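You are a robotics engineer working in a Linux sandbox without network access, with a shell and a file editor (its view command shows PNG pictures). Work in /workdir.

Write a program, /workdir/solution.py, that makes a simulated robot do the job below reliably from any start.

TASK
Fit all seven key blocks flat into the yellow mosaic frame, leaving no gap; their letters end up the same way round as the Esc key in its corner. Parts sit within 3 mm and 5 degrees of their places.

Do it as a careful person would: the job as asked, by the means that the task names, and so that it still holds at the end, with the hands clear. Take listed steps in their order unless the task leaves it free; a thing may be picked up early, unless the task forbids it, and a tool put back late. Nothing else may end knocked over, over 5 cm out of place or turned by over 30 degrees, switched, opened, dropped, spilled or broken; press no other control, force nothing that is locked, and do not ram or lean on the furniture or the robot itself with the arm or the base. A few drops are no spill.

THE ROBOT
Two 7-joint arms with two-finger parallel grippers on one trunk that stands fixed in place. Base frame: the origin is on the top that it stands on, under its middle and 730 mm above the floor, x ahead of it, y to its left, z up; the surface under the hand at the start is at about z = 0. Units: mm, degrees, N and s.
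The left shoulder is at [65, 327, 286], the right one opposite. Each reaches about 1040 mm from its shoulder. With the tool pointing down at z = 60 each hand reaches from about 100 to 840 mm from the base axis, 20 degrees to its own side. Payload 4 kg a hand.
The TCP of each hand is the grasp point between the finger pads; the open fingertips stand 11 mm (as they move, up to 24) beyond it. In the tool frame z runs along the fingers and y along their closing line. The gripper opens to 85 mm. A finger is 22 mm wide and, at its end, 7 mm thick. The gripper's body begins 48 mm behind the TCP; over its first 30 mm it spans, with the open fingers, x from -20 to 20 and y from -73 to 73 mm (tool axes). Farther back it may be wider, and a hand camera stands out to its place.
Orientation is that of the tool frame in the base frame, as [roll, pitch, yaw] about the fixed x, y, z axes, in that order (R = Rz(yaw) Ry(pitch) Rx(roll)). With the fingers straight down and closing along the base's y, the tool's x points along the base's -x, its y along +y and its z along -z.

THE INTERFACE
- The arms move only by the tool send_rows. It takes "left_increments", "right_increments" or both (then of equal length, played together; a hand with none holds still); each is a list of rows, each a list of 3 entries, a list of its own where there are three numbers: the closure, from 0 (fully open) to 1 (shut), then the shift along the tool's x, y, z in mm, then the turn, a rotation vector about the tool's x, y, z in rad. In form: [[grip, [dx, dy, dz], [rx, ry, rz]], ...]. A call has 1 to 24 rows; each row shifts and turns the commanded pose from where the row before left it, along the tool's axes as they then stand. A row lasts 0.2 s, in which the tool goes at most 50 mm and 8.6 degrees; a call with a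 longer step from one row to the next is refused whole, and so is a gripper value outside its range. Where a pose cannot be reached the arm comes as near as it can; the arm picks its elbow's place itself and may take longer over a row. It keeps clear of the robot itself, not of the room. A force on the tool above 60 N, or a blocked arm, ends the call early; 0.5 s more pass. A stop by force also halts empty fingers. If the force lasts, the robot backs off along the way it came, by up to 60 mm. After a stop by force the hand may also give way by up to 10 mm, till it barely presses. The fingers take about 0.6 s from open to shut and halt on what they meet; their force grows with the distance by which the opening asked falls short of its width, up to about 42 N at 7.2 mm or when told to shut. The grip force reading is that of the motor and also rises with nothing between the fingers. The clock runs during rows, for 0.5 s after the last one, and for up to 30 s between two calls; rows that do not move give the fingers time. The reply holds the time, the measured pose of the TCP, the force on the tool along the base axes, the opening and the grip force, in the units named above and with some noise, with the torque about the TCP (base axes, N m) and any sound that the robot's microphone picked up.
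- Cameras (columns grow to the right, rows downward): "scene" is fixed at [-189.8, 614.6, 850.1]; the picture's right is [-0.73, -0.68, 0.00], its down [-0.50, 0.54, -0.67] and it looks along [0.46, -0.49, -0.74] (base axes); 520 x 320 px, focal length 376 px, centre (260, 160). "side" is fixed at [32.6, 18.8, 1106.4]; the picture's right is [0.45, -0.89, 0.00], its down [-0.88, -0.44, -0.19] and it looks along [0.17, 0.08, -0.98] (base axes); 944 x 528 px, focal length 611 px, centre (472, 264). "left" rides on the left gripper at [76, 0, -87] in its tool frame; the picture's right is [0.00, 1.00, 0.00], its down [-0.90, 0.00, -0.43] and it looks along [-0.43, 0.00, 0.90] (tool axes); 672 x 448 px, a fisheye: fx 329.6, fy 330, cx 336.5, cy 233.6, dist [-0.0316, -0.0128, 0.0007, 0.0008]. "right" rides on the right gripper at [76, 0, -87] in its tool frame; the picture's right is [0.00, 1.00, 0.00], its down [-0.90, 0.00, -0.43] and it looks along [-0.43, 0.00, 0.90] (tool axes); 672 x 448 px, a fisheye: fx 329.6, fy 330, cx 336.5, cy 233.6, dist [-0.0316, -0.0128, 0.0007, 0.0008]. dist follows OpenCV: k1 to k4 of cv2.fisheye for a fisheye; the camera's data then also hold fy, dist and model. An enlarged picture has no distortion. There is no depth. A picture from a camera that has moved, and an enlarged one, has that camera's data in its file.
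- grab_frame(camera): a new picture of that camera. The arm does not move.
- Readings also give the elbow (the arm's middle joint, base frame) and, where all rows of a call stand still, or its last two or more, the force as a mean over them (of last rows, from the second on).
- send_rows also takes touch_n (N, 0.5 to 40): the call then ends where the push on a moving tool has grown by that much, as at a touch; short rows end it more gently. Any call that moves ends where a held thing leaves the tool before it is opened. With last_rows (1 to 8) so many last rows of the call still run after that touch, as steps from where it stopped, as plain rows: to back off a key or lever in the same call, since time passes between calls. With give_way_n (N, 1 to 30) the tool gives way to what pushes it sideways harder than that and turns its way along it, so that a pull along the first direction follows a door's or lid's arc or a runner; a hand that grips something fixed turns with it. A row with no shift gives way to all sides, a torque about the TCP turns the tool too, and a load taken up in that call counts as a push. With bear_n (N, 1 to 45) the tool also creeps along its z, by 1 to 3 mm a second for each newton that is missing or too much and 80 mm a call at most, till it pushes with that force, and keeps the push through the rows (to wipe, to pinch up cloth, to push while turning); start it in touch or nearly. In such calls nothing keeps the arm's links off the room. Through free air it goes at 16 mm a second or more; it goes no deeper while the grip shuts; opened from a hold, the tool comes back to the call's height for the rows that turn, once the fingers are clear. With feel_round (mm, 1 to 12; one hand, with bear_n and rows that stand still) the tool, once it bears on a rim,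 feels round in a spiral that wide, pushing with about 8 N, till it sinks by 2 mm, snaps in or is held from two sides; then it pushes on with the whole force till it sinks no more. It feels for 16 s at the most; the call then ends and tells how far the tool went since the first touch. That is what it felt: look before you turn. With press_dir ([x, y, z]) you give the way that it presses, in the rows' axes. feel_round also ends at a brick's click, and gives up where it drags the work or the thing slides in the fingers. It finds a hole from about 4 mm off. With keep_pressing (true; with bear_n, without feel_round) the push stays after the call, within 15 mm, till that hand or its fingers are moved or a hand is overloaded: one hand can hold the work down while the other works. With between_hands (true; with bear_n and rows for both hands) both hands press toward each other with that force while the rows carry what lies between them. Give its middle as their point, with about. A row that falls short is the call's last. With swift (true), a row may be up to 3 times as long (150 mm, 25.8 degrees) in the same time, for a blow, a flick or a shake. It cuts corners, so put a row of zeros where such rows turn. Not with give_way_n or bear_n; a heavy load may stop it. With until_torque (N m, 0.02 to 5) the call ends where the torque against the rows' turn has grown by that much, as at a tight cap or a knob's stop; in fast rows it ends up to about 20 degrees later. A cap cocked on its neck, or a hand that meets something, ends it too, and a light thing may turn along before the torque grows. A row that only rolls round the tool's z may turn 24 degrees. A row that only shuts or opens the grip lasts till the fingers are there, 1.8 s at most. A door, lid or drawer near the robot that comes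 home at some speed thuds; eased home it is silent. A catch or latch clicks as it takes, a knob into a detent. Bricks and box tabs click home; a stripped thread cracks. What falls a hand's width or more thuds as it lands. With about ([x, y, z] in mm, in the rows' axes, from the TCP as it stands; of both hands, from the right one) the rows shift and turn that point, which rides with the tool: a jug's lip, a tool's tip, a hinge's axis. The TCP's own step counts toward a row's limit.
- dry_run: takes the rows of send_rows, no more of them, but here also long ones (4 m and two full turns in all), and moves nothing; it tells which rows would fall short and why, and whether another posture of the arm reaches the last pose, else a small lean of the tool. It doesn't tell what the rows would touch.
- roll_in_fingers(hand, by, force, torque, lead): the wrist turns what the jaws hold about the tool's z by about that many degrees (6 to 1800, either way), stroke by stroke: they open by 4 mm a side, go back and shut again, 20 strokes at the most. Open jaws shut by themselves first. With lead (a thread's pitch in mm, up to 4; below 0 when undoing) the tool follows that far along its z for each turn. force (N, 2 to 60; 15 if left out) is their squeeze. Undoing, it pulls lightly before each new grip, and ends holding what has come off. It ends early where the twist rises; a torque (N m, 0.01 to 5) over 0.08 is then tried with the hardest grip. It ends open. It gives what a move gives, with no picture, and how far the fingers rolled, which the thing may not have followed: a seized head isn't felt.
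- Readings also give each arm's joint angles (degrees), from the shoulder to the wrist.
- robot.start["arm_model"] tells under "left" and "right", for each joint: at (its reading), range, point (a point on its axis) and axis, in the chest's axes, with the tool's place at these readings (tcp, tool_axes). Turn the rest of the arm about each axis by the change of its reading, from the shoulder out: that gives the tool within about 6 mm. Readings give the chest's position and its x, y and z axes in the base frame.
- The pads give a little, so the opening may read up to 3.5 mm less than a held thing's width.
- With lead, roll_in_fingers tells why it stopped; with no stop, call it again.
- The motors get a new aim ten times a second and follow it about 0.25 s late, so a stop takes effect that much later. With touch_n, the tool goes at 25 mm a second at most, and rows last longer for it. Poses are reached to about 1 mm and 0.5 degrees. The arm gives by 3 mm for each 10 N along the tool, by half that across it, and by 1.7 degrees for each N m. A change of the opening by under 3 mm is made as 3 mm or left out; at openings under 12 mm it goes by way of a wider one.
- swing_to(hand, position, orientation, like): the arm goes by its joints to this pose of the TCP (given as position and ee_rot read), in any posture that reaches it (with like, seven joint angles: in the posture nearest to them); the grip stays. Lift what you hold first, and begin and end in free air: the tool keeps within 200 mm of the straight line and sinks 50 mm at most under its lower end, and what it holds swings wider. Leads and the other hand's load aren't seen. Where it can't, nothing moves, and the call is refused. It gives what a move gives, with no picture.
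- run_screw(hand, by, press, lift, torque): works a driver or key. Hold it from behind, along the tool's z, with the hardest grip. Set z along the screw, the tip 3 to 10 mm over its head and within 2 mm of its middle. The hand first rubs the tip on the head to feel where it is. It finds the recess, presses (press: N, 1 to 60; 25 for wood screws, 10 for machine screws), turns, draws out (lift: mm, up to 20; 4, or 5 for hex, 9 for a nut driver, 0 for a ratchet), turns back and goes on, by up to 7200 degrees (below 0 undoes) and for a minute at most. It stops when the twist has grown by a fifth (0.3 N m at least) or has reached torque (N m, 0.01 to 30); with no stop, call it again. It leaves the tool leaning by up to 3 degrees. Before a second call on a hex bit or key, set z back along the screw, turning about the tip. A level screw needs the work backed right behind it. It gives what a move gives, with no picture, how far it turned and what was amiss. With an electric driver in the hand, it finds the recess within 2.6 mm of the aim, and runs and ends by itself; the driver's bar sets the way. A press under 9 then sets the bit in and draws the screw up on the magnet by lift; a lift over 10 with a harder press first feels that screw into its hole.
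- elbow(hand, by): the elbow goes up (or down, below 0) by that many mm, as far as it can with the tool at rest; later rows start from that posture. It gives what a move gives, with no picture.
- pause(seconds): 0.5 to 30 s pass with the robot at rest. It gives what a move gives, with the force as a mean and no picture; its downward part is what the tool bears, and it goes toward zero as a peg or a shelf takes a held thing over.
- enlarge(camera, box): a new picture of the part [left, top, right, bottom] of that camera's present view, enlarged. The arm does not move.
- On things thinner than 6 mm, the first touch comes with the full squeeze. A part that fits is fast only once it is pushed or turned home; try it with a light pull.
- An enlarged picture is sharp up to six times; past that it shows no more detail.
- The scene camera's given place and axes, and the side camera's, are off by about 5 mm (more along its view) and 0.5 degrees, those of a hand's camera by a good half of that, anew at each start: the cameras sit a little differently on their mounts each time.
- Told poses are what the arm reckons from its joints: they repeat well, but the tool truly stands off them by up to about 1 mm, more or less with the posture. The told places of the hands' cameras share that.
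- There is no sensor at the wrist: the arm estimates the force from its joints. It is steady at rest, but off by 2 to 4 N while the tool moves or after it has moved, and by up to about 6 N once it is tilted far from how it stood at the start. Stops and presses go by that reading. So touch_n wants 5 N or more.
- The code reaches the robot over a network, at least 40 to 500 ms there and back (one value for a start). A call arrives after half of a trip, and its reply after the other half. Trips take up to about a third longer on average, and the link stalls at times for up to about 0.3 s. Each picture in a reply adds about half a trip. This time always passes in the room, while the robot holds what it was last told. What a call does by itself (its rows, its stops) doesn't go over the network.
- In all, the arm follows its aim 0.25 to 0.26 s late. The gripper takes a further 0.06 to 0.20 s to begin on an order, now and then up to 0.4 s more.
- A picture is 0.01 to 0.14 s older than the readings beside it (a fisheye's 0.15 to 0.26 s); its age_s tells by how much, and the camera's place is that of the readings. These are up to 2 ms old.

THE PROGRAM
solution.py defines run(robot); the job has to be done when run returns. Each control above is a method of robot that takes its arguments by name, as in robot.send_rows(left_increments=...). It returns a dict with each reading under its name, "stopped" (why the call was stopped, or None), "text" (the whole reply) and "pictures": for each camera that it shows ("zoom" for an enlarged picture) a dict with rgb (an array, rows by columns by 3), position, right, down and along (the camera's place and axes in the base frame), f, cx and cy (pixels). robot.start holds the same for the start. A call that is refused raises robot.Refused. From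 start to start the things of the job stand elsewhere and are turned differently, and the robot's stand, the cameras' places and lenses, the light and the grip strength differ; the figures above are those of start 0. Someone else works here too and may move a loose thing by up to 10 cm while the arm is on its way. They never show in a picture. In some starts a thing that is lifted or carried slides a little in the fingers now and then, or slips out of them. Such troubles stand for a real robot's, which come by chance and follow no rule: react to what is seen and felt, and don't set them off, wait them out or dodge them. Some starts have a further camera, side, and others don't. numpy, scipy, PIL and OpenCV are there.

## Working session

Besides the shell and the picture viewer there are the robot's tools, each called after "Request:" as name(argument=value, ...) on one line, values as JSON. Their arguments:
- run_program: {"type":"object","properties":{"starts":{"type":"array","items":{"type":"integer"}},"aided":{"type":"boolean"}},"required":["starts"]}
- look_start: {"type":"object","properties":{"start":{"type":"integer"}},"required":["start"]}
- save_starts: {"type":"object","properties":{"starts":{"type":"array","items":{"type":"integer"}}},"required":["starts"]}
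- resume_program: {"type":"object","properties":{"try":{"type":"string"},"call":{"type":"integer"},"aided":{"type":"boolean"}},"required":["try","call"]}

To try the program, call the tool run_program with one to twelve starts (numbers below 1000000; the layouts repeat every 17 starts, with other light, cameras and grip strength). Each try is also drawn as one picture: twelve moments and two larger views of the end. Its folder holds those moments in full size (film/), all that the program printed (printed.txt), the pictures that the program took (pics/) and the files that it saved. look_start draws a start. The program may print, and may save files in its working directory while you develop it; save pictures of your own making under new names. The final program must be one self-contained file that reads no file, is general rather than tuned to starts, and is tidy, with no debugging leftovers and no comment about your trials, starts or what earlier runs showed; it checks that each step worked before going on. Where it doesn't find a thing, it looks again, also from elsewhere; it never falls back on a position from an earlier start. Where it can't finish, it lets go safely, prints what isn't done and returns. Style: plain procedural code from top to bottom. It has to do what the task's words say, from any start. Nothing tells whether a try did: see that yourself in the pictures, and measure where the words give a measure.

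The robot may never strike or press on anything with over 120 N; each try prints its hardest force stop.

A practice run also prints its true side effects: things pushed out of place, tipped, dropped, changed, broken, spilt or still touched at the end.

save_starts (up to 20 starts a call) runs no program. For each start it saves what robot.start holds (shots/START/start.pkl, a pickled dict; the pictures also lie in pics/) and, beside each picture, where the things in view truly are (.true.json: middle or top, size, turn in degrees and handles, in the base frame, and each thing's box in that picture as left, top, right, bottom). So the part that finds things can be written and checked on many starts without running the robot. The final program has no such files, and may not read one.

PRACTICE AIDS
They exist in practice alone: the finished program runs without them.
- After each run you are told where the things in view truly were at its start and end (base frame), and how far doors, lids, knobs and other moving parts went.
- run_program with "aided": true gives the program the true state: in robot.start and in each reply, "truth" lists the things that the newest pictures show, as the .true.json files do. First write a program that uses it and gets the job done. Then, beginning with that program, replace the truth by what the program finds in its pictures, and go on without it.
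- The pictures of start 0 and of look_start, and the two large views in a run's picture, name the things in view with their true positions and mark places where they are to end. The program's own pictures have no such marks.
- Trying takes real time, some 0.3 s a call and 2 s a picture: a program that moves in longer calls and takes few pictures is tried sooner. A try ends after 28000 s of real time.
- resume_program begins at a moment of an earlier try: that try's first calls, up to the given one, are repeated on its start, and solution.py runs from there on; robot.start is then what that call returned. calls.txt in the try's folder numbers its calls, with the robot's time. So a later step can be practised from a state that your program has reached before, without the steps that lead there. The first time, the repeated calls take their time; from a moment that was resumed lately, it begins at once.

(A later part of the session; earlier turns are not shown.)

Request:
run_program(starts=[17,20], aided=true)

```text
start 17: the program ran to its end; ended at 121 s after 49 calls; force stops 0; side effects: none; picture: runs/005_start17/film.png
truly, at the start (base frame, mm): mosaic frame middle [260.0, 69.0, 14.0], turned 35.0 degrees; blue key block middle [354.0, -316.0, 26.0], turned -138.0 degrees; red key block middle [268.0, -189.0, 26.0], turned 160.0 degrees; cream key block middle [308.0, 319.0, 26.0], turned -111.0 degrees; green key block middle [394.0, -199.0, 26.0], turned -16.0 degrees; black key block middle [392.0, 321.0, 26.0], turned 161.0 degrees; orange key block middle [261.0, 516.0, 26.0], turned -126.0 degrees; grey key block middle [426.0, 478.0, 26.0], turned -129.0 degrees; right block board middle [321.0, -228.0, 5.0], turned -106.0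 degrees; left block board middle [313.0, 433.0, 5.0], turned -85.0 degrees
truly, at the end (base frame, mm): mosaic frame middle [260.0, 69.0, 14.0], turned 35.0 degrees; blue key block middle [354.0, -316.0, 26.0], turned -138.0 degrees; red key block middle [268.0, -189.0, 26.0], turned 160.0 degrees; cream key block middle [308.0, 319.0, 26.0], turned -111.0 degrees; green key block middle [394.0, -199.0, 26.0], turned -16.0 degrees; black key block middle [392.0, 321.0, 26.0], turned 161.0 degrees; orange key block middle [261.0, 516.0, 26.0], turned -126.0 degrees; grey key block middle [426.0, 478.0, 26.0], turned -129.0 degrees; right block board middle [321.0, -228.0, 5.0], turned -106.0 degrees; left block board middle [313.0, 433.0, 5.0], turned -85.0 degrees
-110.0]"]
near mosaic frame True left 82.4 [250.8, 81.3, 150.4] [-179.9, -0.2, -52.5] [21.0, 18.5, -38.9, 123.0, 17.0, 43.5, -18.3] nominal [ 53.  14.   0. 124.   0.  42.  -0.] None ["left joints allow a turn about the tool's z of: [260.0, -180.0]"]
near mosaic frame True left 87.3 [275.4, 71.8, 150.2] [-180.0, 0.1, -172.7] [1.6, 35.1, -70.1, 118.6, 41.1, 55.7, 78.8] nominal [ 50.  17.   0. 120.   0.  43. 122.] None ["left joints allow a turn about the tool's z of: [130.0, -360.0]"]
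park True left 95.1 [266.2, 520.5, 471.6] [180.0, -0.1, 42.8] [-77.6, -3.1, -31.3, 78.7, -1.7, 103.8, 3.0] nominal [-43.  -3.   0.  80.   0. 104.  -0.] None ["left joints allow a turn about the tool's z of: [170.0, -180.0]"]
near blue key block True right 97.8 [341.5, -324.2, 129.8] [-179.7, -0.1, 32.9] [-8.5, 14.1, -10.9, 130.5, 4.1, 35.8, 27.5] nominal [  1.  14.   0. 131.  -1.  36.  32.] None ["right joints allow a turn about the tool's z of: [300.0, -240.0]"]
near red key block True right 101.1 [266.6, -172.8, 129.8] [-179.9, 0.1, -26.0] [32.0, 11.4, -5.5, 134.2, 1.6, 34.4, -64.7] nominal [ 37.  11.   0. 134.  -0.  34. -63.] None ["right joints allow a turn about the tool's z of: [210.0, -340.0]"]
near green key block True right 106.6 [401.5, -212.1, 129.8] [179.9, 0.1, 121.5] [-6.6, 25.8, -34.1, 116.6, 20.9, 43.4, 81.3] nominal [ 19.  22.   0. 118.   0.  41. 102.] None ["right joints allow a turn about the tool's z of: [350.0, -140.0]"]
near mosaic frame True right 110.0 [274.9, 70.2, 150.3] [-180.0, 0.0, -176.7] [31.5, 38.5, -48.1, 97.3, 32.7, 59.2, 92.5] nominal [ 62.  29.   0.  99.   0.  52. 122.] None ["right joints allow a turn about the tool's z of: [340.0, -110.0]"]
near mosaic frame True right 114.9 [253.0, 55.8, 150.2] [-179.8, 0.0, 63.4] [51.0, 28.2, -17.2, 102.5, 10.1, 50.8, -9.4] nominal [ 63.  27.   0. 103.  -0.  50.   0.] None ["right joints allow a turn about the tool's z of: [220.0, -240.0]"]
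near mosaic frame True right 119.8 [252.0, 81.3, 150.4] [-179.8, 0.0, -56.7] [74.5, 29.4, 14.1, 99.1, -8.5, 52.4, -113.7] nominal [  65.   29.    0.   99.    0.   52. -122.] None ["right joints allow a turn about the tool's z of: [90.0, -350.0]"]
left hand would fall short: row 1 (row 1: the arm would meet the robot's body; short by 42.0 mm and 8.0 degrees; no clear posture reaches the last pose from here)
right hand would fall short: row 1 (row 1: the arm would meet the robot's body; short by 21.0 mm and 14.0 degrees; no clear posture reaches the last pose from here)

start 20: the program ran to its end; ended at 86 s after 44 calls; force stops 0; side effects: none; picture: runs/005_start20/film.png
truly, at the start (base frame, mm): mosaic frame middle [325.0, 118.0, 14.0], turned -42.0 degrees; blue key block middle [279.0, -75.0, 26.0], turned 62.0 degrees; red key block middle [221.0, 2.0, 26.0], turned -151.0 degrees; cream key block middle [529.0, 340.0, 26.0], turned -145.0 degrees; green key block middle [83.0, -151.0, 26.0], turned 153.0 degrees; black key block middle [546.0, 242.0, 26.0], turned 41.0 degrees; orange key block middle [566.0, 422.0, 26.0], turned -42.0 degrees; grey key block middle [692.0, 324.0, 26.0], turned 74.0 degrees; left block board middle [562.0, 344.0, 5.0], turned -138.0 degrees; right block board middle [179.0, -86.0, 5.0], turned -134.0 degrees
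truly, at the end (base frame, mm): mosaic frame middle [325.0, 118.0, 14.0], turned -42.0 degrees; blue key block middle [279.0, -75.0, 26.0], turned 62.0 degrees; red key block middle [221.0, 2.0, 26.0], turned -151.0 degrees; cream key block middle [529.0, 340.0, 26.0], turned -145.0 degrees; green key block middle [83.0, -151.0, 26.0], turned 153.0 degrees; black key block middle [546.0, 242.0, 26.0], turned 41.0 degrees; orange key block middle [566.0, 422.0, 26.0], turned -42.0 degrees; grey key block middle [692.0, 324.0, 26.0], turned 74.0 degrees; right block board middle [179.0, -86.0, 5.0], turned -134.0 degrees; left block board middle [562.0, 344.0, 5.0], turned -138.0 degrees
 z of: [320.0, -120.0]"]
near grey key block True left 52.2 [677.1, 328.8, 128.9] [179.9, 0.1, -20.6] [-14.4, 55.3, -34.9, 59.8, 29.4, 72.9, 3.8] nominal [ 0. 51.  0. 61. -0. 69. 21.] None ["left joints allow a turn about the tool's z of: [190.0, -220.0]"]
near mosaic frame True left 55.9 [321.1, 103.7, 149.0] [-179.9, -0.2, 81.1] [32.3, 18.5, -10.7, 118.1, 5.0, 44.0, -127.2] nominal [  41.   18.    0.  118.    0.   44. -122.] None ["left joints allow a turn about the tool's z of: [360.0, -90.0]"]
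near mosaic frame True left 60.2 [311.8, 127.6, 149.5] [-179.9, -0.2, -39.0] [6.2, 20.3, -40.9, 121.5, 19.2, 44.3, -20.2] nominal [ 39.  15.   0. 123.   0.  42.  -0.] None ["left joints allow a turn about the tool's z of: [260.0, -210.0]"]
near mosaic frame True left 64.6 [337.9, 123.8, 149.3] [179.8, 0.0, -159.0] [-11.8, 38.7, -72.7, 116.8, 44.3, 59.0, 75.8] nominal [ 37.  18.   0. 118.   0.  44. 122.] None ["left joints allow a turn about the tool's z of: [130.0, -330.0]"]
park True left 70.0 [334.6, 379.8, 467.8] [179.9, -0.2, 10.4] [-78.6, -5.5, -58.4, 79.3, -5.0, 103.4, 8.7] nominal [-10.  -4.   0.  81.  -0. 103.  -0.] None ["left joints allow a turn about the tool's z of: [170.0, -220.0]"]
near blue key block True right 72.7 [276.5, -90.2, 129.3] [-179.7, -0.1, 79.4] [28.3, 19.9, -24.1, 123.3, 12.3, 39.1, 18.6] nominal [ 48.  18.   0. 124.  -0.  38.  32.] None ["right joints allow a turn about the tool's z of: [290.0, -230.0]"]
near mosaic frame True right 76.4 [339.4, 118.4, 149.8] [-179.9, -0.1, 179.6] [32.8, 46.7, -47.4, 81.5, 35.4, 67.4, 94.8] nominal [ 58.  38.   0.  83.  -0.  60. 122.] None ["right joints allow a turn about the tool's z of: [340.0, -100.0]"]
near mosaic frame True right 80.7 [316.7, 105.5, 149.3] [179.8, -0.1, 59.5] [49.0, 36.4, -17.0, 87.6, 12.1, 57.6, -9.8] nominal [60. 35.  0. 88.  0. 57. -0.] None ["right joints allow a turn about the tool's z of: [220.0, -220.0]"]
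near mosaic frame True right 85.1 [317.3, 130.9, 149.5] [-179.8, 0.1, -60.4] [69.2, 37.8, 14.3, 83.6, -10.0, 59.7, -113.1] nominal [  61.   38.    0.   83.    0.   59. -121.] None ["right joints allow a turn about the tool's z of: [100.0, -340.0]"]
left hand would fall short: row 1 (row 1: the arm would meet the other arm; short by 372.0 mm and 63.0 degrees; no clear posture reaches the last pose from here)
right hand would fall short: row 1 (row 1: the arm would meet the robot's body; short by 24.0 mm and 12.0 degrees; no clear posture reaches the last pose from here)
```

```bash
cd /workdir; for s in 17 20; do head -12 runs/005_start$s/printed.txt | cut -c1-250; done; cat > dev/sheet.py <<'E'
import sys,pickle,cv2,numpy as np
T,out=pickle.load(open(sys.argv[1]+'/views.pkl','rb'))
ims=[cv2.imdecode(o[3]['png'],1) for o in out]
sv=[i for i,o in zip(ims,out) if o[0]=='survey'];z=[cv2.resize(i,(224,224),interpolation=cv2.INTER_AREA) for i,o in zip(ims,out) if o[0]!='survey']
z+=[z[0]*0]*(-len(z)%6)
m=np.vstack([np.hstack(sv[:2]),np.hstack(sv[2:])]+[np.hstack(z[k:k+6]) for k in range(0,len(z),6)])
cv2.imwrite('dev/r1.png',m[:,:,::-1])
E
python3 dev/sheet.py runs/005_start20
```

```text
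['scene', 'right', 'left', 'side']
swing True left 15.6 [473.9, 265.6, 399.6] [-179.9, 0.0, 141.0] [7.9, 14.5, -1.0, 72.6, 0.2, 93.0, -149.9] nominal [   9.   14.    0.   73.   -0.   93. -150.] None []
swing True right 31.1 [441.4, -128.0, 399.9] [-179.9, 0.1, -121.9] [30.2, 16.1, 3.6, 70.4, -0.9, 93.4, -148.8] nominal [  28.   16.    0.   70.    0.   93. -150.] None []
survey True left 32.2 [473.9, 265.7, 399.6] [-179.9, 0.0, 141.0] [7.9, 14.5, -1.0, 72.6, 0.2, 93.0, -149.9] nominal [   9.   14.    0.   73.   -0.   93. -150.] None ["left joints allow a turn about the tool's z of: [360.0, -30.0]"]
survey True left 40.0 [473.9, 265.8, 399.9] [-180.0, 0.1, -39.1] [-9.7, 16.5, -26.6, 71.8, 7.4, 93.5, 23.6] nominal [ 9. 15.  0. 73.  0. 93. 30.] None ["left joints allow a turn about the tool's z of: [190.0, -210.0]"]
survey True right 42.9 [441.4, -128.0, 399.9] [-179.9, 0.1, -121.9] [28.4, 16.1, 1.0, 70.3, -0.2, 93.4, -149.4] nominal [  28.   16.    0.   70.    0.   93. -150.] None ["right joints allow a turn about the tool's z of: [30.0, -360.0]"]
survey True right 49.5 [441.5, -128.7, 399.9] [179.9, -0.2, 58.0] [9.3, 18.2, -27.6, 69.8, 8.3, 93.8, 22.9] nominal [28. 16.  0. 70. -0. 93. 30.] None ["right joints allow a turn about the tool's z of: [210.0, -190.0]"]
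missed {'left block board', 'right block board', 'orange key block'}
park True right 53.1 [339.6, -317.6, 470.1] [-179.8, -0.1, 2.6] [-10.2, -3.3, -11.2, 79.6, -0.8, 103.5, 1.4] nominal [  2.  -4.   0.  80.  -0. 103.   0.] None ["right joints allow a turn about the tool's z of: [170.0, -170.0]"]
near cream key block True left 56.0 [318.9, 310.6, 130.2] [-179.7, 0.0, 27.4] [-8.0, 12.0, -14.2, 133.8, 5.5, 34.9, -37.7] nominal [  5.  11.   0. 134.   0.  35. -32.] None ["left joints allow a turn about the tool's z of: [310.0, -150.0]"]
near black key block True left 60.1 [385.6, 334.1, 129.8] [179.9, -0.1, -61.6] [-28.4, 22.2, -35.0, 122.5, 19.3, 40.6, 42.2] nominal [ -1.  18.   0. 124.  -0.  38.  63.] None ["left joints allow a turn about the tool's z of: [200.0, -320.0]"]
near orange key block True left 68.1 [274.2, 506.9, 129.9] [179.9, 0.1, 142.5] [-24.4, 13.1, 18.4, 132.1, -7.2, 35.7, -94.2] nominal [ -40.   13.    0.  132.   -0.   35. -103.] None ["left joints allow a turn about the tool's z of: [360.0, -170.0]"]
['scene', 'right', 'left', 'side']
swing True left 2.7 [522.8, 532.8, 399.8] [-180.0, 0.0, 173.8] [-24.0, 27.6, -0.5, 53.1, 0.3, 99.3, -150.2] nominal [ -24.   28.    0.   53.   -0.   99. -150.] None []
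swing True right 17.8 [374.0, -38.7, 400.2] [-179.8, 0.1, -106.9] [43.9, 15.6, 1.6, 71.0, -0.3, 93.2, -149.3] nominal [  43.   16.    0.   71.    0.   93. -150.] None []
survey True left 18.7 [522.9, 532.6, 399.5] [-180.0, -0.1, 173.8] [-24.0, 27.7, -0.4, 53.1, 0.3, 99.3, -150.2] nominal [ -24.   28.    0.   53.    0.   99. -150.] None ["left joints allow a turn about the tool's z of: [360.0, -30.0]"]
survey True left 25.3 [523.2, 532.5, 399.8] [-179.8, -0.1, -6.4] [-40.5, 31.3, -36.7, 52.4, 18.6, 100.9, 18.1] nominal [-24.  27.   0.  53.   0.  99.  30.] None ["left joints allow a turn about the tool's z of: [180.0, -210.0]"]
survey True right 26.7 [373.9, -38.7, 400.2] [-179.8, 0.1, -106.9] [43.9, 15.6, 1.6, 71.0, -0.3, 93.2, -149.3] nominal [  43.   16.    0.   71.    0.   93. -150.] None ["right joints allow a turn about the tool's z of: [30.0, -360.0]"]
survey True right 32.7 [374.2, -39.1, 400.0] [-180.0, 0.2, 73.1] [24.3, 18.0, -27.5, 69.9, 8.3, 94.1, 23.0] nominal [43. 16.  0. 71.  0. 94. 30.] None ["right joints allow a turn about the tool's z of: [210.0, -190.0]"]
missed {'right block board', 'left block board'}
park True right 35.6 [95.5, -52.5, 470.4] [179.9, 0.1, 82.8] [39.8, -3.3, -38.6, 78.8, -2.0, 103.8, 4.0] nominal [ 83.  -3.   0.  80.   0. 104.  -0.] None ["right joints allow a turn about the tool's z of: [180.0, -170.0]"]
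near cream key block True left 38.1 [515.3, 331.9, 129.3] [-179.9, 0.1, 31.3] [-17.5, 34.3, -25.9, 99.0, 18.5, 51.1, -47.5] nominal [ -0.  31.   0. 100.   0.  49. -31.] None ["left joints allow a turn about the tool's z of: [260.0, -200.0]"]
near black key block True left 41.9 [540.4, 256.6, 129.8] [180.0, 0.1, -70.3] [-21.0, 45.4, -51.1, 92.2, 39.1, 61.9, 29.2] nominal [ 9. 35.  0. 94.  0. 52. 61.] None ["left joints allow a turn about the tool's z of: [170.0, -290.0]"]
near orange key block True left 47.6 [570.6, 408.0, 129.5] [-180.0, 0.1, 110.2] [-11.6, 38.0, -4.5, 86.7, 3.3, 55.4, -104.0] nominal [  -9.   38.    0.   87.   -0.   55. -101.] None ["left joints allow a turn about the tool's z of: [320.0, -120.0]"]
```

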